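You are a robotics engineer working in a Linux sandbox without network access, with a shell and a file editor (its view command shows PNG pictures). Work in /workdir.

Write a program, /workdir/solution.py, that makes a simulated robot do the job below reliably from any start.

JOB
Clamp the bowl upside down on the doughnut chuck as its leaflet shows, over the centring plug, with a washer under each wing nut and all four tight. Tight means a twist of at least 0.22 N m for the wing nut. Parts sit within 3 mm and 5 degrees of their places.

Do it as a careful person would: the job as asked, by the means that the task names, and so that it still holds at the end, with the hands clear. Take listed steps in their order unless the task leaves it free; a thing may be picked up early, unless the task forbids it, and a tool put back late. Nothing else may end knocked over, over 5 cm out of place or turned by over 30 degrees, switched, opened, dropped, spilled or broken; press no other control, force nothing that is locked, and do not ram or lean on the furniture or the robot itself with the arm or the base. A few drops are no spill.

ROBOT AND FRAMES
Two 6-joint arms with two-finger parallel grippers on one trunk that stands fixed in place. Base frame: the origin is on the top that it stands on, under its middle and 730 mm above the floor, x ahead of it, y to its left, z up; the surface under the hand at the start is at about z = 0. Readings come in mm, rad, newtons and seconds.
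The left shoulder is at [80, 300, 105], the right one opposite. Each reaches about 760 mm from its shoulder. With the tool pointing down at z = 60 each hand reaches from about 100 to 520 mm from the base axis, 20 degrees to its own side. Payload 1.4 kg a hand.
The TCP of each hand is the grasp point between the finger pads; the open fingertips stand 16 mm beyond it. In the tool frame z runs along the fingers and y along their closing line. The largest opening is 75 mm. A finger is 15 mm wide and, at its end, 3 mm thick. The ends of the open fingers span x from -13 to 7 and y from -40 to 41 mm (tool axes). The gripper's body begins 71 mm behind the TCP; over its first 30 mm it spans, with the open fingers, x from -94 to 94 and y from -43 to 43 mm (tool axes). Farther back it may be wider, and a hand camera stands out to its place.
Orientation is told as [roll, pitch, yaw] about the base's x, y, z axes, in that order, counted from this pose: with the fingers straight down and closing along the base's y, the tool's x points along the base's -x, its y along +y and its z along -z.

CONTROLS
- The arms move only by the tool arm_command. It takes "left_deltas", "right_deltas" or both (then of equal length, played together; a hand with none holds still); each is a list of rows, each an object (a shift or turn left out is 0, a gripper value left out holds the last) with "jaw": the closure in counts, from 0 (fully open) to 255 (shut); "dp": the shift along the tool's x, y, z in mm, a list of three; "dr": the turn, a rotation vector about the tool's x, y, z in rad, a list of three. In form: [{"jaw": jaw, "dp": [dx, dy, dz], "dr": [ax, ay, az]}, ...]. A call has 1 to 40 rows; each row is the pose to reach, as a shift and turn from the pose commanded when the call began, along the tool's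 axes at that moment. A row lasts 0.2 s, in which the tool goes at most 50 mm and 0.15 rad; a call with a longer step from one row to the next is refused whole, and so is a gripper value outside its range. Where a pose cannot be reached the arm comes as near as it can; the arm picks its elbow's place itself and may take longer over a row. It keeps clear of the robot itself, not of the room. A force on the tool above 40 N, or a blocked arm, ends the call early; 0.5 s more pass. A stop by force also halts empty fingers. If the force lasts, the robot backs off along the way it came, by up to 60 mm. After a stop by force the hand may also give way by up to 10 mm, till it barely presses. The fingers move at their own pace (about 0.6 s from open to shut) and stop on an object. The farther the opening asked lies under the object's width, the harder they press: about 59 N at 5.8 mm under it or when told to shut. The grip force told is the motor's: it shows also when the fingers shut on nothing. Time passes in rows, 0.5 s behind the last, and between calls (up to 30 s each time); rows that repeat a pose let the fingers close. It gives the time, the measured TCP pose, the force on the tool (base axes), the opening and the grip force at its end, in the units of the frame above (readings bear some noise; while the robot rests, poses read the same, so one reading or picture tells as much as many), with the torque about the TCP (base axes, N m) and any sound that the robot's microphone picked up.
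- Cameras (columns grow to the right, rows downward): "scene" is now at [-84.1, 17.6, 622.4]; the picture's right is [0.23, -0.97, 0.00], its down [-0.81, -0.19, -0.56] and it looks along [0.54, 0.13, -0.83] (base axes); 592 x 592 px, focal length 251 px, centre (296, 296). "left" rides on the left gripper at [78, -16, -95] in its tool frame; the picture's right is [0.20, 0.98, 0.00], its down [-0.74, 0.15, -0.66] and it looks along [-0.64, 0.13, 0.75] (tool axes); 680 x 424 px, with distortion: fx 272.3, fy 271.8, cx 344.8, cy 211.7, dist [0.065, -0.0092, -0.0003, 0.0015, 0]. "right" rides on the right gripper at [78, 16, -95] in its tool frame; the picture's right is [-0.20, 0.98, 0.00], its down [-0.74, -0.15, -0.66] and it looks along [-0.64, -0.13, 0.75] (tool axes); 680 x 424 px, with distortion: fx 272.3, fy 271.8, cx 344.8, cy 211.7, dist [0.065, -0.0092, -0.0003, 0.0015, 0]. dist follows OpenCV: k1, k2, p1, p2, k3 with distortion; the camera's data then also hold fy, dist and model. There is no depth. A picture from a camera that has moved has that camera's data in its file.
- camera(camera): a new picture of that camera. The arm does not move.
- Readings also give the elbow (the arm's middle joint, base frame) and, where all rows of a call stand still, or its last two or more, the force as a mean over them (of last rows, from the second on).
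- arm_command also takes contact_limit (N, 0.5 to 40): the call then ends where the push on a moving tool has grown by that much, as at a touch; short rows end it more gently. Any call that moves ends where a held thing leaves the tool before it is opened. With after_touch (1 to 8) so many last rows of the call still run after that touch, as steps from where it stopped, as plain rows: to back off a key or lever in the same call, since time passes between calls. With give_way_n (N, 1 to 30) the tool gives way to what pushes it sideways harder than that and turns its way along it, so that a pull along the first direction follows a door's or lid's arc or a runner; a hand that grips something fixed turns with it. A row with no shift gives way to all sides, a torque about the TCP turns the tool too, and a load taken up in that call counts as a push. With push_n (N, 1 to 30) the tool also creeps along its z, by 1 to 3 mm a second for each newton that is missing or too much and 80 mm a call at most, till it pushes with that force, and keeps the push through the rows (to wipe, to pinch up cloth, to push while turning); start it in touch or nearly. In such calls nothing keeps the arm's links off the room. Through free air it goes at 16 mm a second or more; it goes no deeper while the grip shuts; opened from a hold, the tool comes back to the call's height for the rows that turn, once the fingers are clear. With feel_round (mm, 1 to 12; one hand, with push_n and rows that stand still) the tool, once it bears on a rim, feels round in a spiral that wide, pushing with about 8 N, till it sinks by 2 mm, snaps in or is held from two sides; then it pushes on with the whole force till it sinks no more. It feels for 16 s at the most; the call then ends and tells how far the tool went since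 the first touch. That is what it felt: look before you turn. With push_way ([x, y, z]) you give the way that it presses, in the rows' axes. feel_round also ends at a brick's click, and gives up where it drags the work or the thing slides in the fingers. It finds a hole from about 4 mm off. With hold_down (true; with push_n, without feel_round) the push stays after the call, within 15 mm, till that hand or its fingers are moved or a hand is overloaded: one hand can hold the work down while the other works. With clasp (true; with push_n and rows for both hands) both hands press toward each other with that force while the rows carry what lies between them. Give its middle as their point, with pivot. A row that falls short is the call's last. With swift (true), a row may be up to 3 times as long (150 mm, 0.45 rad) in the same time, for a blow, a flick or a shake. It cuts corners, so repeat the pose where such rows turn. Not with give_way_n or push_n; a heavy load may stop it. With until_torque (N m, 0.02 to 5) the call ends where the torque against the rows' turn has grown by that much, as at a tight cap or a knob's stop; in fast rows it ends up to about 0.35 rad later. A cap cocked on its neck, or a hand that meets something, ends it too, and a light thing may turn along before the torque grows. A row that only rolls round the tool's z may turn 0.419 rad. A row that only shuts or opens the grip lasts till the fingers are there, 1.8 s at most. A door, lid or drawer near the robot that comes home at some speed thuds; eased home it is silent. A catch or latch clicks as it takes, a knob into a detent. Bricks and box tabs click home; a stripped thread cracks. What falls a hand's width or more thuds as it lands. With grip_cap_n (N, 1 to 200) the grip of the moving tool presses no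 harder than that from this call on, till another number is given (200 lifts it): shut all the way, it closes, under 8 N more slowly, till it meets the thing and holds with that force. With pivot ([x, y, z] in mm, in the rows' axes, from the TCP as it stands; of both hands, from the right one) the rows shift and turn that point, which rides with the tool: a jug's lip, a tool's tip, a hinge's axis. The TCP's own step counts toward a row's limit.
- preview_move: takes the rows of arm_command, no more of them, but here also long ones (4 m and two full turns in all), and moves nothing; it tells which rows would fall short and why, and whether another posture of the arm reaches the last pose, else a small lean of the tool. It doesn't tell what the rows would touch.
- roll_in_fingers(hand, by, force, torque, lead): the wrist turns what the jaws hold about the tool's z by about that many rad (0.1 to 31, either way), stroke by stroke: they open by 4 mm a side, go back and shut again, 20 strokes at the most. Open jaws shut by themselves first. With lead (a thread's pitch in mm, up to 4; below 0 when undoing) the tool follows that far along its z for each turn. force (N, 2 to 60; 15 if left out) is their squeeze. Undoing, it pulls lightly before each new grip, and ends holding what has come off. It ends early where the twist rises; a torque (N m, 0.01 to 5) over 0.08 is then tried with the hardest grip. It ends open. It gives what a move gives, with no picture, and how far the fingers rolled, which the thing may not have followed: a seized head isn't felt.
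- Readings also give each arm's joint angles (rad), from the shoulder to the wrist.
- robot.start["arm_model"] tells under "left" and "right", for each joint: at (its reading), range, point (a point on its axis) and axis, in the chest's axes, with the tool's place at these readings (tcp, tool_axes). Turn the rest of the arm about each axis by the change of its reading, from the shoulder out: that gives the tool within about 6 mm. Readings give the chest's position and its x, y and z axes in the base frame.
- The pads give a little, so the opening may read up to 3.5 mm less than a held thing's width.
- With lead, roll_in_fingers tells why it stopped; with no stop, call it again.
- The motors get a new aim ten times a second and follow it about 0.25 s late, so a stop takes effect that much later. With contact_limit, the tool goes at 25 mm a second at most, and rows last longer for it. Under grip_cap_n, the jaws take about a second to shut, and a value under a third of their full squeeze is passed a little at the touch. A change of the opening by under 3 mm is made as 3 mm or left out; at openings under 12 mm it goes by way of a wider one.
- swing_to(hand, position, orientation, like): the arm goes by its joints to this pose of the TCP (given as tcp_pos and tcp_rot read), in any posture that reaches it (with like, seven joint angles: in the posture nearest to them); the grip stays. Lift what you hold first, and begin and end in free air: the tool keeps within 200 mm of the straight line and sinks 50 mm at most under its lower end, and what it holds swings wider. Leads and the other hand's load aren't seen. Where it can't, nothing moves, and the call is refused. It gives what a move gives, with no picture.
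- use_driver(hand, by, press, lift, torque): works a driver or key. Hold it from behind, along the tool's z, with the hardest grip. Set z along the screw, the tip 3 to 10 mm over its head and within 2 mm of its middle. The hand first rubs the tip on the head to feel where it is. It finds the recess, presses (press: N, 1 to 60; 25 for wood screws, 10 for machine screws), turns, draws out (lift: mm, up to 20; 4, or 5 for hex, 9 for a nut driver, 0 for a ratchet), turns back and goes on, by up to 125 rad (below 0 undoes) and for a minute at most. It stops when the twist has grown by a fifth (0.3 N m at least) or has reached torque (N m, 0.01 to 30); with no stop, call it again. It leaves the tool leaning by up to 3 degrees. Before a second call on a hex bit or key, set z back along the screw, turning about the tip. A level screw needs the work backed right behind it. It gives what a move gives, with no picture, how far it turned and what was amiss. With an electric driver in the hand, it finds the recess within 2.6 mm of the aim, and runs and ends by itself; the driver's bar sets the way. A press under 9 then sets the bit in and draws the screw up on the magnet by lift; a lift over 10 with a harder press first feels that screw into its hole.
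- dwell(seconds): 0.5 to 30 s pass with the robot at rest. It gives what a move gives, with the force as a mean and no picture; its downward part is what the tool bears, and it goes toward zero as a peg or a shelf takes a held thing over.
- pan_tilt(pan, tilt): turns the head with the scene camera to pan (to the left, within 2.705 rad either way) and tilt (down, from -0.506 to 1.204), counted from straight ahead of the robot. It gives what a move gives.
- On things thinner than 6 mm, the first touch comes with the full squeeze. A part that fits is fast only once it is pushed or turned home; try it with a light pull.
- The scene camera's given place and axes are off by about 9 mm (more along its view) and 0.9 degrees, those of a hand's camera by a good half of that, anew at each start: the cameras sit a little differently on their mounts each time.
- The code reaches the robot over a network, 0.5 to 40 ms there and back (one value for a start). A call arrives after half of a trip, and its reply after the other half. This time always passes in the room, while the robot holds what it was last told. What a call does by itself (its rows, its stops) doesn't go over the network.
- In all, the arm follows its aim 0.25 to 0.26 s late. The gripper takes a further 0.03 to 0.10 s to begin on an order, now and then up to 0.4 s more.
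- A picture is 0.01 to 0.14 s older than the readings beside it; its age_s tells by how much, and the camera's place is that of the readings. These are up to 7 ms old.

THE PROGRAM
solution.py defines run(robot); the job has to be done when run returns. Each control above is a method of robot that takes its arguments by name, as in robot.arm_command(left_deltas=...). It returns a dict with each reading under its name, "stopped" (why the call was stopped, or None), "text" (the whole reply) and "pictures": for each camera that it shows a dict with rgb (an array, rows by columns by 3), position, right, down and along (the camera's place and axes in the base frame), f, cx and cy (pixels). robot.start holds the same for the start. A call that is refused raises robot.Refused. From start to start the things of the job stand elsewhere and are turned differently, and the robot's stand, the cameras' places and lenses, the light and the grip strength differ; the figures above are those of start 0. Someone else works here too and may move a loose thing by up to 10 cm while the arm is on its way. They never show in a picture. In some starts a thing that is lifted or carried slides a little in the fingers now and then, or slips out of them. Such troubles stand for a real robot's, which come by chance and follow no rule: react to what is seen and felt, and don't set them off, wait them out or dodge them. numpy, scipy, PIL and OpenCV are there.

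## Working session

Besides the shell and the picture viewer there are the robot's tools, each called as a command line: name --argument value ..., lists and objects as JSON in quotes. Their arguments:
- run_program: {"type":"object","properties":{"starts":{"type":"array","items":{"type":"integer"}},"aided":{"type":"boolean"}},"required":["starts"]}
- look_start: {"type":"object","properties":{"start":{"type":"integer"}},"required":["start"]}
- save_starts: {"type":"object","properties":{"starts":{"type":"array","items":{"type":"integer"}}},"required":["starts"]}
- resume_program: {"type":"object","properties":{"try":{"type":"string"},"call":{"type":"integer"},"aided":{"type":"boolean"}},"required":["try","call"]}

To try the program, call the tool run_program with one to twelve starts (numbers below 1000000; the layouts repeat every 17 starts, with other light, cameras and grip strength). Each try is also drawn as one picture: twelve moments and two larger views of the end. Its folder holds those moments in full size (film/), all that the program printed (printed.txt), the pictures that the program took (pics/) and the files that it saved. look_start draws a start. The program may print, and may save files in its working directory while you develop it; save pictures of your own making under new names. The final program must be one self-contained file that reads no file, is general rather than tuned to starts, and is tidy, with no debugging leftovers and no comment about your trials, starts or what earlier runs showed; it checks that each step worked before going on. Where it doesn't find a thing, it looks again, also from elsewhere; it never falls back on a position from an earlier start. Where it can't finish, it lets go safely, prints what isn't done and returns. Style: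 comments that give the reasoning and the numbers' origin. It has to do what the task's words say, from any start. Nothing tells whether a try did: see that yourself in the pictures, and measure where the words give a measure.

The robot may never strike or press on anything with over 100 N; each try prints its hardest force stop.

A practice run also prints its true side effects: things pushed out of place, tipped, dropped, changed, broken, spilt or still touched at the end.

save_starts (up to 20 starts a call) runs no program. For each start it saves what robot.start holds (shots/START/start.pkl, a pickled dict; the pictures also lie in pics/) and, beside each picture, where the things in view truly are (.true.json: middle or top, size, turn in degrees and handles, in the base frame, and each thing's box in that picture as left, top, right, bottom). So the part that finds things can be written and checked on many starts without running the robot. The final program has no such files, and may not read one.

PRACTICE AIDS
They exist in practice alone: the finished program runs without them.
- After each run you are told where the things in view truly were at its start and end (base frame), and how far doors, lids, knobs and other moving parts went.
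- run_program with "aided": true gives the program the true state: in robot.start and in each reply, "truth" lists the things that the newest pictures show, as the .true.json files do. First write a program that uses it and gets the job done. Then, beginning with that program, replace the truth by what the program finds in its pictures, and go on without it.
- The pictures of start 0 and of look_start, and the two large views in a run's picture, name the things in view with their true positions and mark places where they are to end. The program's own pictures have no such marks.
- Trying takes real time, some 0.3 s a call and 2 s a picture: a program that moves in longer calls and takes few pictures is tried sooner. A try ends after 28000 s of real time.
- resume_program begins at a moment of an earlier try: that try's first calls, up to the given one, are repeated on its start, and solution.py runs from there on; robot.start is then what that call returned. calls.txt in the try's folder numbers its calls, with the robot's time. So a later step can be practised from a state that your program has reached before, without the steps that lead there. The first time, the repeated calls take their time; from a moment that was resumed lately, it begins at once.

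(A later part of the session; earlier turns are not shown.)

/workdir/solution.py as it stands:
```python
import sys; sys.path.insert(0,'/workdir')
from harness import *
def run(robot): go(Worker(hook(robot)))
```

```bash
cd /workdir && grep -n "plan right plug\|plan left bowl\|plan right bowl" runs/060_start36/log.txt | head -3; grep "look right" runs/060_start36/log.txt | awk '$1>36 && $1<100' | cut -c1-100
```

```text
68:80 plan right plug [150.29 -43.89  27.27] lean 3 w 31 -> None
84:99 plan right bowl [ 341.78 -409.08   62.33] lean 10 w 47.5 -> None
37 look right chuck 0.56 peg b 0.65 plug 0.68 | miss
57 look right chuck 0.73 plug 0.66 peg b 0.80 ring 0.66 ring  0.49 washe 0.81 | miss
67 look right plug 0.66 peg b 0.79 ring 0.53 ring  0.57 | miss
83 look right chuck 0.57 plug 0.67 | miss
89 look right peg b 0.79 chuck 0.61 leafl 0.50 | miss
97 look right peg b 0.80 chuck 0.76 leafl 0.50 plug 0.60 | miss
99 look right chuck 0.75 leafl 0.49 plug 0.61 | miss
```

```bash
cd /workdir && ls && wc -l src/*.py && cat build.py && ls runs | tail -5
```

```text
__pycache__
arr.py
build.py
cal.py
cal3.pkl
calall.py
data
dev.py
dev_full.py
dev_nuts.py
dm.py
e1.py
e2.py
e3.py
ed.py
exp.py
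exp_drag.py
exp_nut.py
exp_rub.py
exp_spin.py
ext.py
fitk.py
geo.py
harness.py
kin.py
layouts.py
lib.py
lib_v0.py
lib_v1.py
mont.py
padsearch.py
pics
pk.py
runs
sfit.py
sfm.py
shapefit.py
shots
slips.py
sm.py
solution.py
src
src_v0
src_v1
src_v2
src_v3
start0
sv.py
t1.py
t10.py
t11.py
t12.py
t13.py
t14.py
t15.py
t16.py
t17.py
t18.py
t19.py
t2.py
t20.py
t21.py
t22.out
t22.py
t23.py
t24.py
t25.py
t26.py
t27.py
t28.py
t29.py
t3.py
t30.py
t31.py
t32.py
t33.py
t34.py
t35.py
t36.py
t4.py
t40.py
t41.py
t42.py
t43.py
t44.py
t45.py
t46.py
t47.py
t48.py
t49.py
t5.py
t50.py
t51.py
t52.py
t6.py
t7.py
t8.py
t9.py
truthlib.py
view
vis.py
why.py
why2.py
   195 src/a_base.py
   115 src/b_shapes.py
   133 src/c_space.py
   202 src/d_arm.py
   131 src/e_parts.py
   141 src/f_bench.py
   175 src/g_sight.py
   124 src/h_calib.py
   119 src/i_look.py
   253 src/j_survey.py
   178 src/k_plan.py
   161 src/l_hands.py
   120 src/m_job.py
   284 src/n_nuts.py
    57 src/o_run.py
  2388 total
import glob,sys
src=''.join(open(f).read() for f in sorted(glob.glob('/workdir/src/*.py')))
open('/workdir/lib.py','w').write(src)
if 'final' in sys.argv: open('/workdir/solution.py','w').write(src)
059_start17
060_start36
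060_start42
061_start39
061_start45
```

```bash
cd /workdir && cat src/a_base.py src/c_space.py
```

```text
"""Clamp a bowl on a doughnut chuck: plug, bowl, ring, four washers, four wing nuts.

Lengths are in mm, angles in rad, forces in N; a pose is a 4x4 matrix in the robot's base frame.
"""
import collections
import contextlib
import functools
import itertools
import re

import cv2
import numpy as np
from scipy.linalg import block_diag
from scipy.ndimage import median_filter, uniform_filter
from scipy.spatial import ConvexHull
from scipy.spatial.transform import Rotation

DEG = np.pi / 180
X, Y, Z = 0, 1, 2
UP = np.array([0.0, 0.0, 1.0])


class Setback(Exception):
    """A step did not work out; it can be tried again after a fresh look."""


class Defeat(Exception):
    """A step has failed too often to be tried again."""


class Stopped(Setback):
    """The controller has ended a move early."""


# ---------------------------------------------------------------- poses

def unit(v):
    return v / np.maximum(np.linalg.norm(v, axis=-1, keepdims=True), 1e-12)


def wrap(angle, period=2 * np.pi):
    return (angle + period / 2) % period - period / 2


def rot(axis, angle):
    """Turn about a coordinate axis; an array of angles gives an array of poses."""
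    i, j = (axis + 1) % 3, (axis + 2) % 3
    T = np.zeros(np.shape(angle) + (4, 4))
    T[..., axis, axis] = T[..., 3, 3] = 1
    T[..., i, i] = T[..., j, j] = np.cos(angle)
    T[..., j, i] = np.sin(angle)
    T[..., i, j] = -T[..., j, i]
    return T


def shift(x=0.0, y=0.0, z=0.0):
    T = np.zeros(np.broadcast(x, y, z).shape + (4, 4)) + np.eye(4)
    T[..., 0, 3], T[..., 1, 3], T[..., 2, 3] = x, y, z
    return T


def nudge(step):
    """Pose of a step [shift, rotation vector]."""
    step = np.asarray(step, float)
    T = shift(step[..., 0], step[..., 1], step[..., 2])
    T[..., :3, :3] = Rotation.from_rotvec(step[..., 3:].reshape(-1, 3)).as_matrix().reshape(T[..., :3, :3].shape)
    return T


def step_of(T):
    """Inverse of nudge."""
    turn = Rotation.from_matrix(T[..., :3, :3].reshape(-1, 3, 3)).as_rotvec()
    return np.concatenate([T[..., :3, 3], turn.reshape(T[..., :3, 3].shape)], axis=-1)


def gap(A, B):
    """Shift and turn that take A to B, along the base's axes."""
    return np.r_[B[:3, 3] - A[:3, 3], Rotation.from_matrix(B[:3, :3] @ A[:3, :3].T).as_rotvec()]


def moved(T, step):
    """T after such a shift and turn."""
    out = nudge(step) @ T
    out[:3, 3] = T[:3, 3] + step[:3]
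    return out


def inv(T):
    return np.linalg.inv(T)


def place(T):
    return T[..., :3, 3]


def apply(T, points):
    return np.asarray(points, float) @ np.swapaxes(T[..., :3, :3], -1, -2) + T[..., None, :3, 3]


def heading(v):
    return np.arctan2(v[..., 1], v[..., 0])


def tilt_of(T):
    return np.arccos(np.clip(T[..., 2, 2], -1, 1))


def level(T):
    """The upright pose with the same place and heading."""
    return shift(*place(T)) @ rot(Z, heading(T[:3, X]))


def between(A, B, count):
    """Poses on the straight way from A (left out) to B."""
    step = step_of(inv(A) @ B)
    return A @ nudge(np.linspace(0, 1, count + 1)[1:, None] * step)


def pointing(yaw, lean=0.0, side=0.0):
    """Tool axes: fingers down, then leaning outward along the yaw, and sideways."""
    return rot(Z, yaw) @ rot(Y, -np.asarray(lean)) @ rot(X, side) @ rot(Y, np.pi)


# ---------------------------------------------------------------- kinematics

# Link offsets, joint axes and ranges as robot.start["arm_model"] gives them, with all six
# angles counted the same way on both arms.
LINKS = [((0, 0, 0), Z), ((20, 0, 0), Y), ((0, 0, 264), Y), ((-60, 0, 245), Y), ((0, 0, 74), X), ((0, 0, 0), Z)]
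FLANGE_TO_TCP = shift(44, 0, 166.3)
SHOULDER = {"left": shift(60, 300, 105), "right": shift(60, -300, 105)}
UPPER_ARM, FOREARM, ELBOW_BEND = 264.0, np.hypot(60, 245), np.arctan2(60, 245)
# The first joint is kept to the half in front; the elbow is kept off the stretched arm.
LOWEST = np.array([-2.5, -1.536, ELBOW_BEND + 0.12, -1.536, -1.536, -2.059])
HIGHEST = np.array([2.5, 2.059, 3.054, 1.536, 1.536, 2.059])


def frames(side, q):
    """Poses of the six links and, last, of the TCP; q may be an array of postures."""
    T, out = SHOULDER[side], []
    for j, (offset, axis) in enumerate(LINKS):
        T = T @ shift(*offset) @ rot(axis, q[..., j])
        out.append(T)
    return np.stack(out + [T @ FLANGE_TO_TCP], axis=-3)


def forward(side, q):
    return frames(side, q)[..., 6, :, :]


def inverse(side, T):
    """Joint angles for tool poses, elbow up; NaN beyond reach."""
    W = inv(SHOULDER[side]) @ T @ inv(FLANGE_TO_TCP)
    q0 = heading(place(W))
    W = rot(Z, -q0) @ W
    pitch = np.arctan2(W[..., 0, 2], W[..., 2, 2]) % (2 * np.pi)
    q4 = -np.arcsin(np.clip(W[..., 1, 2], -1, 1))
    q5 = np.arctan2(W[..., 1, 0], W[..., 1, 1])
    r = W[..., 0, 3] - 20 - 74 * np.sin(pitch)
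    z = W[..., 2, 3] - 74 * np.cos(pitch)
    cosine = (r * r + z * z - UPPER_ARM ** 2 - FOREARM ** 2) / (2 * UPPER_ARM * FOREARM)
    bend = np.arccos(np.where(np.abs(cosine) <= 1, cosine, np.nan))
    q1 = np.arctan2(r, z) - np.arctan2(FOREARM * np.sin(bend), UPPER_ARM + FOREARM * np.cos(bend))
    q2 = bend + ELBOW_BEND
    return np.stack([q0, q1, q2, pitch - q1 - q2, q4, q5], axis=-1)


def joint_axes(F):
    return np.stack([F[..., j, :3, axis] for j, (_, axis) in enumerate(LINKS)], axis=-2)


def jacobian(side, q, point=(0, 0, 0)):
    """Motion [shift, turn] of a point that rides with the tool, per joint."""
    F = frames(side, q)
    axes = joint_axes(F)
    return np.vstack([np.cross(axes, apply(F[6], [point]) - place(F[:6])).T, axes.T])


def room_left(q):
    """How far the nearest joint is from its end; negative beyond reach."""
    return np.nan_to_num(np.minimum(q - LOWEST, HIGHEST - q).min(axis=-1), nan=-1.0)


# Rough link masses (kg) with their link and centre. They only shape the sag; its size is fitted.
MASSES = [(1.2, 1, (0, 0, 132)), (1.0, 2, (-30, 0, 122)), (0.4, 3, (0, 0, 37)), (0.35, 4, (0, 0, 15)),
          (0.7, 5, (4, 0, 76))]


def weight_torque(side, q):
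    """What the arm's own weight asks of each joint, in N m."""
    F = frames(side, q)
    axes, torque = joint_axes(F), np.zeros(np.shape(q))
    for mass, link, centre in MASSES:
        lever = apply(F[..., link, :, :], [centre]) - place(F[..., :link + 1, :, :])
        torque[..., :link + 1] += (axes[..., :link + 1, :] * np.cross(lever, -9.81e-3 * mass * UP)).sum(-1)
    return torque


# ---------------------------------------------------------------- room to move

def crate(low, high, T=np.eye(4), bore=None):
    """An obstacle: the box between two corners in the frame T or, given a bore, the upright tube in that box."""
    low, high = np.array(low, float), np.array(high, float)
    return inv(T @ shift(*(low + high) / 2)), (high - low) / 2, bore


def drum(radius, bottom, top, T=np.eye(4), bore=0.0):
    return crate((-radius, -radius, bottom), (radius, radius, top), T, bore)


def distance_to(obstacles, points):
    """Distance from each point to the nearest obstacle, negative inside."""
    nearest = np.full(points.shape[:-1], 1e3, np.float32)
    points = np.moveaxis(points, -1, 0).astype(np.float32)
    for to_local, half, bore in obstacles:
        x, y, z = np.tensordot(to_local[:3, :3].astype(np.float32), points, 1)
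        x, y, z = x + float(to_local[0, 3]), y + float(to_local[1, 3]), z + float(to_local[2, 3])
        if bore is None:
            out = [np.abs(x) - float(half[0]), np.abs(y) - float(half[1])]
        else:
            radius = np.sqrt(x * x + y * y)
            out = [np.maximum(radius - float(half[0]), (bore or -1e3) - radius)]
        out.append(np.abs(z) - float(half[2]))
        inside = np.minimum(np.maximum.reduce(out), 0)
        np.minimum(nearest, np.sqrt(sum(np.maximum(o, 0) ** 2 for o in out)) + inside, out=nearest)
    return nearest


def beads(start, end, radius):
    """Overlapping balls [x, y, z, radius] along a line."""
    count = int(np.linalg.norm(np.subtract(end, start)) / max(1.2 * radius, 3.5)) + 2
    return np.c_[np.linspace(start, end, count), np.full(count, radius)]


# The hand as the cameras show it, in the tool's frame. A finger is a wedge: its straight edge
# faces the camera, its sloping edge runs back to the gripper's body, and it thickens on the way.
TIP = 16.3
FINGER_EDGE = 5.0
FINGER_SLOPE = [(-62, -94), (-46, -88), (-41, -66), (-31, -51), (-13, -33), (TIP, -5)]
FINGER_THICKNESS = [(-55, 26), (-51, 21), (0, 6), (TIP, 3)]
CAMERA_PLACE = {"left": (78, -16, -95), "right": (78, 16, -95)}


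def finger_balls():
    rows = []
    for z in (TIP - 1.6, 11, 6, 0, -8, -18, -30, -43, -56):
        r = np.interp(z, *np.transpose(FINGER_THICKNESS)) / 2
        rows.append(beads((FINGER_EDGE - r, r, z), (np.interp(z, *np.transpose(FINGER_SLOPE)) + r, r, z), r))
    return np.vstack(rows)


FINGER_BALLS = finger_balls()
LINK_BALLS = {1: beads((0, 0, 140), (0, 0, 264), 48), 2: beads((-60, 0, 20), (-60, 0, 245), 42),
              3: np.vstack([beads((0, 0, 37), (0, 0, 74), 42), beads((-60, 0, 30), (-75, 0, 74), 36), [(-40, 0, 74, 36)]])}


@functools.cache
def hand_balls(side):
    """With the fingers shut; their balls come first."""
    camera = np.add(CAMERA_PLACE[side], (6, 0, -7))
    body = [beads((x, -46, -74), (x, 46, -74), 15) for x in (-80, -56, -32, -8)]
    return np.vstack([FINGER_BALLS, FINGER_BALLS * [1, -1, 1, 1], *body, beads((-44, 0, -105), (-44, 0, -140), 33),
                      beads((0, 0, -110), camera, 13), [[*camera, 20]]])


def arm_balls(side, F, opening, load=None):
    """Centres and radii of the balls that fill an arm, its hand and what it holds."""
    tool = hand_balls(side) if load is None else np.vstack([hand_balls(side), load])
    groups = {**LINK_BALLS, 6: tool}
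    centres = [apply(F[..., link, :, :], balls[:, :3]) for link, balls in groups.items()]
    apart = np.multiply.outer(opening, np.repeat([0.5, -0.5], len(FINGER_BALLS)))
    centres[-1][..., :apart.shape[-1], :] += apart[..., None] * F[..., 6, None, :3, Y]
    return np.concatenate(centres, axis=-2), np.concatenate([balls[:, 3] for balls in groups.values()])


PARKED = np.array([0, -0.6, 1.3, 1.3, 0, 0])  # upright over its own foot, an idle arm hides least and blocks nothing
# The controller keeps a coarse hand off both arms' base plates and upper arms. These balls ride with a
# finger; they and the measures below were fitted to where preview_move falls short, and hold within 5 mm.
GUARDS = np.array([(1, 1, 4, 8), (-29, -8, -34, 26), (1, 9, -36, 11), (-6, 14, -66, 16), (-65, -9, -70, 39)], float)


def own_clearance(side, q, opening):
    F = frames(side, q)
    balls = np.vstack([GUARDS, GUARDS * [1, -1, 1, 1], (-46, 0, -131, 32), (81, 1.1 * CAMERA_PLACE[side][Y], -113, 17)])
    apart = np.multiply.outer(opening, np.repeat([0.5, -0.5, 0], [len(GUARDS), len(GUARDS), 2]))
    centres = apply(F[..., 6, :, :], balls[:, :3]) + apart[..., None] * F[..., 6, None, :3, Y]
    # With the wrist over the first joint's axis, the controller could swing that joint either way.
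    room = (inv(F[..., 0, :, :]) @ F[..., 4, :, :])[..., X, 3] - 35
    for name, shoulder in SHOULDER.items():
        link = F[..., 1, :, :] if name == side else frames(name, PARKED)[1]
        plate, upper = centres - place(shoulder) - (2, 0, -63), apply(inv(link), centres)
        plate[..., Y] -= np.clip(plate[..., Y], -71, 71)
        upper[..., Z] -= np.clip(upper[..., Z], 0, UPPER_ARM)
        nearest = np.minimum(np.linalg.norm(plate, axis=-1) - 42, np.linalg.norm(upper, axis=-1) - 48)
        room = np.minimum(room, (nearest - balls[:, 3]).min(axis=-1))
    return room


def connect(start, goal, free, rng):
    """Corners of a way through joint space: direct if it is free, else by two random trees."""
    def reach(a, b):
        way = np.linspace(a, b, int(np.abs(b - a).max() / 0.04) + 2)
        ok = free(way)
        return way[-1] if ok.all() else way[max(np.argmin(ok) - 2, 0)]

    def linked(a, b):
        return np.allclose(reach(a, b), b)

    if linked(start, goal):
        return [start, goal]
    trees = [[[start]], [[goal]]]
    for attempt in range(400):
        # Drawing the upper arm back lifts the hand, so the samples lean that way.
        target = start + rng.random() * (goal - start) + rng.normal(0, 0.15 + attempt / 300, 6) - [0, 0.25, 0.1, 0, 0, 0]
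        target = np.clip(target, LOWEST + 0.1, HIGHEST - 0.1)
        ends = []
        for tree in (trees if attempt % 2 else trees[::-1]):
            branch = min(tree, key=lambda b: np.linalg.norm(b[-1] - target))
            ends.append(reach(branch[-1], target))
            tree.append(branch + [ends[-1]])
            target = ends[-1]
        if np.allclose(*ends):
            corners, way = trees[0][-1] + trees[1][-1][-2::-1], [start]
            at = 0
            while at < len(corners) - 1:
                at = next((k for k in range(len(corners) - 1, at + 1, -1) if linked(corners[at], corners[k])), at + 1)
                way.append(corners[at])
            return way
    raise Setback("no free way for the arm")
```

```bash
cd /workdir && cat src/d_arm.py src/e_parts.py
```

```text
# ---------------------------------------------------------------- the arms

# The servos act like springs (N m per rad: torque read over distance from the command), and a
# joint comes to rest about DRAG short of its command, and by DRAG_PER_LOAD more for each N m that it bears.
STIFFNESS = np.array([80.0, 80, 80, 10, 10, 10])
DRAG = np.array([3.2, 2.3, 2.5, 5, 6, 6]) * 1e-3
DRAG_PER_LOAD = np.array([0, 1, 1, 2.5, 0, 0]) * 1e-3
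OPEN = 75.0
DOWNWARD = np.diag([-1.0, 1, -1])  # the tool's axes from which its orientation is counted

# What is fitted anew for each arm: joint offsets, sag per N m of weight, the first joint's backlash,
# the seat of the arm and that of its camera. Guesses and spreads are those of calibrations by camera.
OFFSETS, SAG, SLACK, SEAT, MOUNT = slice(0, 6), slice(6, 10), 10, slice(11, 17), slice(17, 23)
ARM_GUESS = np.r_[0, 0.007, 0, 0, 0, 0, 5e-4, 6e-4, 0.009, 0.016, -0.002, 0, 0, 0, 0, -0.0145, 0, np.zeros(6)]
ARM_SPREAD = np.r_[0.008, 0.008, 0.01, 0.04, 0.03, 0.045, 4e-4, 4e-4, 0.004, 0.004, 0.001,
                   3, 3, 3, 0.005, 0.006, 1e-5, 4, 3.5, 6, 0.007, 0.007, 0.007]
# The hand is read within millimetres even where the wrist is degrees off, so the seat makes up for
# what the wrist's offsets do to the TCP in a common posture.
WRIST_LEVERS = jacobian("left", np.array([0, 0.44, 1.33, 1.37, 0, 0]))[:3] * [0, 0, 0, 1, 1, 1]


def joint_errors(side, errors, q, slack):
    """True joint angles less the read ones."""
    out = errors[..., OFFSETS] + np.zeros(np.shape(q))
    out[..., 1:5] += errors[..., SAG] * weight_torque(side, q)[..., 1:5]
    out[..., 0] += errors[..., SLACK] * slack
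    return out


def seat(side, errors):
    step = errors[..., SEAT].copy()
    step[..., :3] -= errors[..., OFFSETS] @ WRIST_LEVERS.T
    return SHOULDER[side] @ nudge(step) @ inv(SHOULDER[side])


def true_tool(side, errors, q, slack):
    return seat(side, errors) @ forward(side, q + joint_errors(side, errors, q, slack))


class Arm:
    """One arm: its readings, its fitted errors, and moves in true coordinates."""

    def __init__(self, robot, side):
        self.robot, self.side, self.other = robot, side, None
        self.errors = ARM_GUESS.copy()
        self.slack = 0.0          # which side of its backlash the first joint lies on, -1 to 1
        self.opening = OPEN       # as last asked for
        self.held = None          # the kind of thing in the fingers ...
        self.hold = None          # ... its pose in the tool's frame ...
        self.held_width = 0.0     # ... and what the fingers read on it
        self.unlucky = []         # postures in which the present step has met a setback
        self.read(robot.start)
        self.aim = self.q.copy()  # the posture last commanded
        self.mount = inv(forward(side, self.q)) @ camera_pose(robot.start["pictures"][side])

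    def read(self, reply):
        """Take in a reply. Angles read in steps of 0.1 degree, the TCP finer, so they are merged."""
        side = self.side
        a = np.array(reply[side + "_joint angles"], float)
        mirror = -1 if side == "left" else 1
        q = np.array([mirror * a[0], a[1], a[3], a[4], mirror * (a[5] - np.pi / 2), mirror * a[6]])
        told = shift(*reply[side + "_tcp_pos"])
        told[:3, :3] = Rotation.from_euler("xyz", reply[side + "_tcp_rot"]).as_matrix() @ DOWNWARD
        weight = 1 / np.repeat([0.1, 6e-4], 3)
        J = jacobian(side, q) * weight[:, None]
        self.q = q + np.linalg.solve(J.T @ J + np.eye(6) / 8e-4 ** 2, J.T @ (gap(forward(side, q), told) * weight))
        self.width = reply[side + "_gripper_width"]
        self.squeeze = reply[side + "_finger_force"]
        self.force, self.twist = np.array(reply[side + "_wrist_force"]), reply[side + "_moment"][Z]

    @property
    def pose(self):
        return true_tool(self.side, self.errors, self.q, self.slack)

    def posture(self, T):
        """The readings at which the tool is truly at T."""
        q = inverse(self.side, inv(seat(self.side, self.errors)) @ T)
        return q - joint_errors(self.side, self.errors, q, 0)

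    def links(self, q):
        return seat(self.side, self.errors) @ frames(self.side, q + joint_errors(self.side, self.errors, q, 0))

    def drag(self, q):
        return DRAG + DRAG_PER_LOAD * np.abs(weight_torque(self.side, q))

    def strain(self, q, force=(0, 0, 0), point=(0, 0, 0), torque=(0, 0, 0)):
        """How far the command must lead to carry the load and to exert a force and torque."""
        need = jacobian(self.side, q, point).T @ np.r_[np.multiply(force, 1e-3), torque]
        if self.held is not None:
            need += jacobian(self.side, q, place(self.hold))[Z] * 9.81e-3 * GRIPS[self.held].mass
        return need / STIFFNESS

    def exerted(self, point=(0, 0, 0)):
        """Force at a point of the tool, and torque about the upright, that explain the joints' lag."""
        lag, drag = self.aim - self.q - self.strain(self.q), self.drag(self.q)
        J = jacobian(self.side, self.q, point)[[0, 1, 2, 5]].T * [1e-3, 1e-3, 1e-3, 1]
        return np.linalg.lstsq(J / (STIFFNESS * drag)[:, None], lag / drag, rcond=None)[0]

    def play(self, postures, opening=None, pace=1.0, **options):
        """Command postures one after the other, in as many rows and calls as the limits ask for."""
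        rows, at = [], self.aim
        for q in np.clip(postures, LOWEST + 0.005, HIGHEST - 0.005):
            for count in itertools.count(1):
                way = np.linspace(at, q, count + 1)
                T = forward(self.side, way)
                steps = np.linalg.norm(step_of(inv(T[:-1]) @ T[1:]).reshape(-1, 2, 3), axis=2)
                if (steps < np.multiply(pace, (46, 0.14))).all():
                    break
            rows.extend(way[1:])
            at = q
        for first in range(0, len(rows), 40):
            part = np.array(rows[first:first + 40])
            steps = step_of(inv(forward(self.side, self.aim)) @ forward(self.side, part))
            deltas = [{"dp": s[:3].tolist(), "dr": s[3:].tolist()} for s in steps]
            if opening is not None:
                deltas[0]["jaw"] = int(round(255 * (1 - opening / OPEN)))
                self.opening = opening
            before = self.q
            reply = self.robot.arm_command(**{self.side + "_deltas": deltas}, **options)
            self.read(reply)
            self.aim = part[-1]
            trail = self.q[0] - np.r_[before[0], part[:, 0]]
            far = trail[np.abs(trail) > 0.015]
            self.slack = np.sign(far[-1]) if far.size else np.clip(self.slack + trail[0] / 0.002, -1, 1)
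            short = "out of reach" in reply["text"]
            if reply["stopped"]:
                # A stop sets the command of both arms to where they are.
                self.other.read(reply)
                self.aim, self.other.aim = self.q.copy(), self.other.q.copy()
            elif short:
                short = np.linalg.norm(place(forward(self.side, self.aim) - forward(self.side, self.q))) > 20
                self.rest()
            # A knock on a held thing can pass for its loss; the fingers tell whether it is still there.
            alarm = re.search(r"row (\d+).*left the tool", reply["stopped"] or "")
            if alarm and (self.held is None or abs(self.width - self.held_width) < 1):
                return self.play(np.reshape(rows[first + int(alarm[1]):], (-1, 6)), pace=pace, **options)
            if reply["stopped"] or short:
                raise Stopped(f"the {self.side} arm stopped short ({reply['stopped'] or 'out of reach'})")

    def rest(self):
        """Command the posture that the arm has. Rows count from the last command, so that must be known."""
        T, q, mirror = forward(self.side, self.q), self.q, -1 if self.side == "left" else 1
        self.aim = q.copy()
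        with contextlib.suppress(self.robot.Refused):
            self.read(self.robot.swing_to(
                hand=self.side, position=place(T).tolist(),
                orientation=Rotation.from_matrix(T[:3, :3] @ DOWNWARD).as_euler("xyz").tolist(),
                like=[mirror * q[0], q[1], 0, q[2], q[3], mirror * q[4] + np.pi / 2, mirror * q[5]]))

    def follow(self, postures, force=(0, 0, 0), point=(0, 0, 0), **options):
        """Go through postures, leading each joint by its drag, its load and a force (or one for each posture)."""
        postures = np.atleast_2d(postures)
        if np.isnan(postures).any():
            raise Setback(f"out of the {self.side} arm's reach")
        aims, at = [], self.q
        for q, push in zip(postures, np.broadcast_to(force, (len(postures), 3))):
            aims.append(q + self.drag(q) * np.clip((q - at) / 0.004, -1, 1) + self.strain(q, push, point))
            at = q
        self.play(aims, **options)

    def glide(self, T, stride=10.0, **options):
        """Go straight to T, so many mm a row."""
        step = step_of(inv(self.pose) @ T)
        count = int(max(np.linalg.norm(step[:3]) / stride, np.linalg.norm(step[3:]) / 0.12)) + 1
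        self.follow(self.posture(between(self.pose, T, count)), **options)

    def settle(self, T, point=(0, 0, 0), within=0.6, height=1.2, angle=0.015, tries=12):
        """Bring a point of the tool to its place in T, in free air. Returns the miss in mm.

        The joints stick and then slip by about 5 mrad, so small corrections cannot be shared out
        among all six. Each try moves only the set of joints that promises the smallest miss.
        """
        weight = 1 / np.array([within, within, height, angle, angle, angle])
        extra = np.zeros(6)
        for attempt in range(tries + 1):
            q = self.q
            miss = gap(self.pose @ shift(*point), T @ shift(*point)) * weight
            if attempt == tries or (np.linalg.norm(miss[:3]) < 1 and np.linalg.norm(miss[3:]) < 1.5):
                return np.linalg.norm(miss[:2]) * within
            J, options = jacobian(self.side, q, point) * weight[:, None], []
            for chosen in list(itertools.product((False, True), repeat=6))[1:]:
                move = np.linalg.lstsq(J * chosen, miss, rcond=None)[0]
                move = np.sign(move) * np.maximum(np.abs(move), 0.0035) * chosen
                options.append((np.sum((miss - J @ move) ** 2) + np.sum((0.0015 * J * chosen) ** 2), move))
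            move = min(options, key=lambda o: o[0])[1]
            extra = np.where(move * extra > 0, extra, 0)
            self.play([q + move + 0.8 * self.drag(q) * np.sign(move) + extra + self.strain(q)])
            extra = np.where(np.abs(self.q - q) > 0.002, 0, extra + 0.002 * np.sign(move))

    def shut(self, force):
        """Close on what is between the fingers; a capped grip takes about a second."""
        self.play([self.aim] * 6, opening=0, grip_cap_n=force)
        return self.width

    def open(self, opening):
        """Open the fingers; a wrist that is wound up is eased first, or it would spring."""
        self.held = None
        if np.abs(self.aim - self.q).max() > 0.03:
            self.play([self.q])
        self.play([self.aim] * 2, opening=opening)


# ---------------------------------------------------------------- the things of the job

FLAT = (0.3, 0.004)  # spread of height and tilt for what lies flat on the top


class Kind:
    """What a thing looks like and how much room it takes, in its own frame (z up from its foot)."""

    def __init__(self, name, shape, solids=(), turns=0, rests=(np.eye(4),), give=FLAT, tint=None):
        self.name, self.shape, self.solids = name, shape, solids
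        self.turns = turns  # how often it looks the same in a full turn; 0 for a round thing
        self.rests = rests  # the poses in which it is found ...
        self.give = give    # ... and their spread in height and tilt
        self.tint = tint    # weights of L, a and b, and the least that it differs from the bench by them
        self.small = shape.radius < 30

    def spread(self, across, turn):
        """Of a pose at rest whose place and heading are known that well."""
        return np.array([across, across, self.give[0], self.give[1], self.give[1], turn if self.turns else 1e-3])

    def headings(self, step):
        """Turns about the upright that give each look once, so many rad apart."""
        return rot(Z, np.arange(0, 2 * np.pi / self.turns - 1e-6, step) if self.turns else np.zeros(1))


WOOD, METAL = ((0, 0, 1), 12), ((0, -1, 0), -8)  # yellower than the bench; hardly redder
# All measures were taken from pictures of the hand cameras.
CHUCK_TOP, STUD_TOP, RING_SEAT, RING_THICKNESS, WASHER_THICKNESS = 48.0, 104.5, 80.0, 12.0, 2.0
STUDS = [(80 * np.cos(a), 80 * np.sin(a), 0) for a in np.arange(45, 360, 90) * DEG]  # in order round the chuck
PEGS = [(x, -24, 0) for x in (-84, -28, 28, 84)]
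PEG_SHOULDER = 18.0
WING = [(7.6, 1.5), (12, 3.1), (16.8, 8.1), (18.4, 11.5), (19.4, 15.1), (17.9, 18.6), (14.1, 19.6), (10, 16.6), (6.4, 10)]
WING_TIP = 15.0  # height of the nut's widest place
PITCH = 1.25     # M8


CHUCK = Kind("chuck",
             Shape(rod(94.8, 30.3, CHUCK_TOP, 48), rod(4.6, CHUCK_TOP, 58.3, 12),
                   *[lathe([(0, CHUCK_TOP), (3.8, CHUCK_TOP), (3.8, STUD_TOP - 0.7), (3.1, STUD_TOP), (0, STUD_TOP)], 12, at)
                     for at in STUDS]),
             [drum(95, 0, CHUCK_TOP)] + [drum(4, 0, STUD_TOP, T=shift(*at)) for at in STUDS], turns=4, tint=WOOD)
PLUG = Kind("plug", Shape(lathe([(0, 0), (54.3, 0), (54.3, 3.5), (51.4, 8.5), (15.8, 6.5), (15.8, 23), (0, 23)], 36), crease=0.9),
            [drum(53.5, 0, 8), drum(15.5, 0, 25)], tint=((1, 0, 1), 15))
BOWL = Kind("bowl", Shape(lathe([(0, 0), (61.5, 0), (60.5, 10), (57.5, 20), (52.2, 29), (44.5, 37), (32.5, 43), (22.6, 44),
                                 (24.5, 56), (0, 56)], 36)),
            [drum(61.5, 0, 18), drum(56, 0, 29), drum(48, 0, 37), drum(38, 0, 43), drum(24.5, 0, 56)],
            tint=((0, 1, 0), 12))
# The ring's holes and its cork lining count only as lines on its top.
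RING = Kind("ring", Shape(lathe([(47, 0), (95, 0), (95, 12), (47, 12)], 48), lathe([(44.4, 4), (47, 4), (47, 12), (44, 12)], 32),
                          *[rod(4.5, 11, 12.02, 12, at) for at in STUDS]),
            [drum(95, 0, RING_THICKNESS, bore=44.5)], turns=4, rests=[shift(z=8)], give=(7, 0.09), tint=WOOD)
WASHER = Kind("washer", Shape(lathe([(4.5, 0), (12, 0), (12, 2), (4.5, 2)], 24)), [drum(12, 0, 2)], tint=METAL)
NUT = Kind("wing nut", Shape(lathe([(4.5, 0), (8, 0), (6.4, 10.2), (4.5, 10.2)], 16),
                             *[capped([[(way * x, way * y, z) for x, z in WING] for y in (1.3, -1.3)]) for way in (1, -1)], glossy=True),
           [drum(8, 0, 10), crate((-19.3, -1.3, 4), (19.3, 1.3, 19.5))], turns=2,
           rests=[shift(z=z) @ rot(X, tilt * DEG) @ shift(z=-10)  # lying, leaning on an edge, standing
                  for z, tilt in ((6.3, 96), (6.3, -96), (13, 122), (13, -122), (10, 0))],
           give=(3, 0.2), tint=METAL)
BOARD = Kind("peg board", Shape(brick((-110, -46, 0), (110, 46, 7)),
                                *[lathe([(0, 7), (5.3, 7), (5.3, 18), (3, 18), (3, 22), (0, 22)], 12, at) for at in PEGS]),
             [crate((-110, -46, 0), (110, 46, 7))] + [drum(5.3, 0, 22, T=shift(*at)) for at in PEGS], turns=1, tint=WOOD)
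REST = Kind("ring rest", Shape(brick((-85, -41, 0), (85, -29, 15)), brick((-85, 29, 0), (85, 41, 15)), brick((-6, -29, 0), (6, 29, 4))),
            [crate((-85, -41, 0), (85, 41, 16))], turns=2, tint=((-1, 0, 0), 3))
# The leaflet leans back from its lower edge, its print toward -y; every other panel gives the lines between them.
SHEET = shift(0, -96, 0) @ rot(X, 61 * DEG)
PRINT = [brick((-210, 0, -1), (210, 303, 0))] + [brick((x, y, 0), (x + 100, y + 132, 0.1))
                                                 for x, y in ((-200, 10), (-100, 142), (0, 10), (100, 142))]
LEAFLET = Kind("leaflet", Shape(*[(apply(SHEET, corners), faces) for corners, faces in PRINT]),
               [crate((-210, 0, -110), (210, 303, 0), SHEET)], turns=1)
# Sections of a finger: z, near and far edge along x, and the thickness at each.
FINGER = [(-62, 5.3, -65, 27, 8), (-51, 5.3, -54.3, 24.4, 7), (-10.8, 5.3, -28.6, 7.4, 4), (16.8, 5.3, -7.4, 2.4, 2.4)]


def finger_pair(width, grow=0.0, sections=FINGER):
    inner = width / 2 + 0.7 - grow
    one = np.array([[(far - grow, inner, z + grow), (near + grow, inner, z + grow), (near + grow, inner + a + 2 * grow, z + grow),
                     (far - grow, inner + b + 2 * grow, z + grow)] for z, near, far, a, b in sections])
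    return capped(one), capped(one[:, ::-1] * [1, -1, 1])


def fingers(width):
    return Kind("fingers", Shape(*finger_pair(width), crease=-1), turns=1)


PALM = brick((-94, -66, -100), (6, 66, -48))


def hand_shape(width):
    """All of the hand that stands in its camera's way, with half a millimetre for blur."""
    return Shape(*finger_pair(width, 0.5), PALM)


def pinch(leans, depth):
    """Tool poses that close along y on the origin, with the fingers' lowest corner so deep below it."""
    leans = np.asarray(leans) * DEG
    along = np.clip(leans / 0.5, -1, 1) * FINGER_EDGE  # the point of the fingers' end that lies under the origin
    lowest = (FINGER_EDGE - np.abs(along)) * np.abs(np.sin(leans))
    return shift(z=lowest - depth) @ pointing(0, leans) @ shift(-along, 0, -TIP)


class Grip:
    """How a kind is held. A family of grasps is (tool poses in the thing's frame, the width that the fingers read, cost)."""

    def __init__(self, families, spare, squeeze, mass):
        self.grasps = np.vstack([poses for poses, _, _ in families])
        self.widths, self.costs = np.vstack([np.tile(rest, (len(poses), 1)) for poses, *rest in families]).T
        self.openings, self.opening = self.widths + spare, self.widths[0] + spare
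        self.squeeze, self.mass = squeeze, mass


# At a little over 50 degrees the camera meets the bench, so the steps are finer there.
LEANS = np.r_[np.arange(-27.5, 41, 7.5), 46, 50.5, 56, np.arange(62.5, 86, 7.5)]
QUARTER = rot(Z, np.pi / 2)
SPAN, BOSS = 37.8, 13.0  # what the fingers read across a nut's wings and across its boss
FROM_ABOVE = shift(z=WING_TIP) @ QUARTER @ pinch(LEANS, 11)
GRIPS = {
    PLUG: Grip([(shift(z=18) @ pinch(LEANS, 7.5), 31, 0)], spare=21, squeeze=40, mass=0.06),   # by its knob
    BOWL: Grip([(shift(z=52) @ pinch(LEANS, 6.5), 47.5, 0)], spare=20, squeeze=45, mass=0.1),  # by its foot
    # By its wall, between two holes and either way round. Fingers that reached deeper would meet the bowl.
    RING: Grip([(rot(Z, a * DEG) @ shift(0, 69.7, 9) @ rot(Z, way) @ pinch(LEANS, 4.5), 49.8, 0)
                for a in (-22, -11, 0, 11, 22) for way in (0, np.pi)], spare=18, squeeze=55, mass=0.17),
    # By its rim: deep in the fingers where there is room below it, with the very tips on a bare top.
    WASHER: Grip([(shift(z=1) @ pinch(LEANS, depth), 22.9, cost) for depth, cost in ((5.5, 0), (1.5, 3))],
                 spare=13, squeeze=50, mass=0.006),
    # Standing or lying by the tips of its wings; lying also along its boss, to get it out of a corner.
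    NUT: Grip([(FROM_ABOVE, SPAN, 0)]
              + [(shift(z=WING_TIP) @ rot(X, tilt * DEG) @ QUARTER @ pinch(np.arange(-35, 46, 8), 5.5), SPAN, 0) for tilt in (96, -96)]
              + [(shift(z=6) @ rot(X, tilt * DEG) @ pinch((-35, -25, -10, 10, 30, 45), 5), BOSS, 2) for tilt in (90, -90)],
              spare=15, squeeze=25, mass=0.012)}
```

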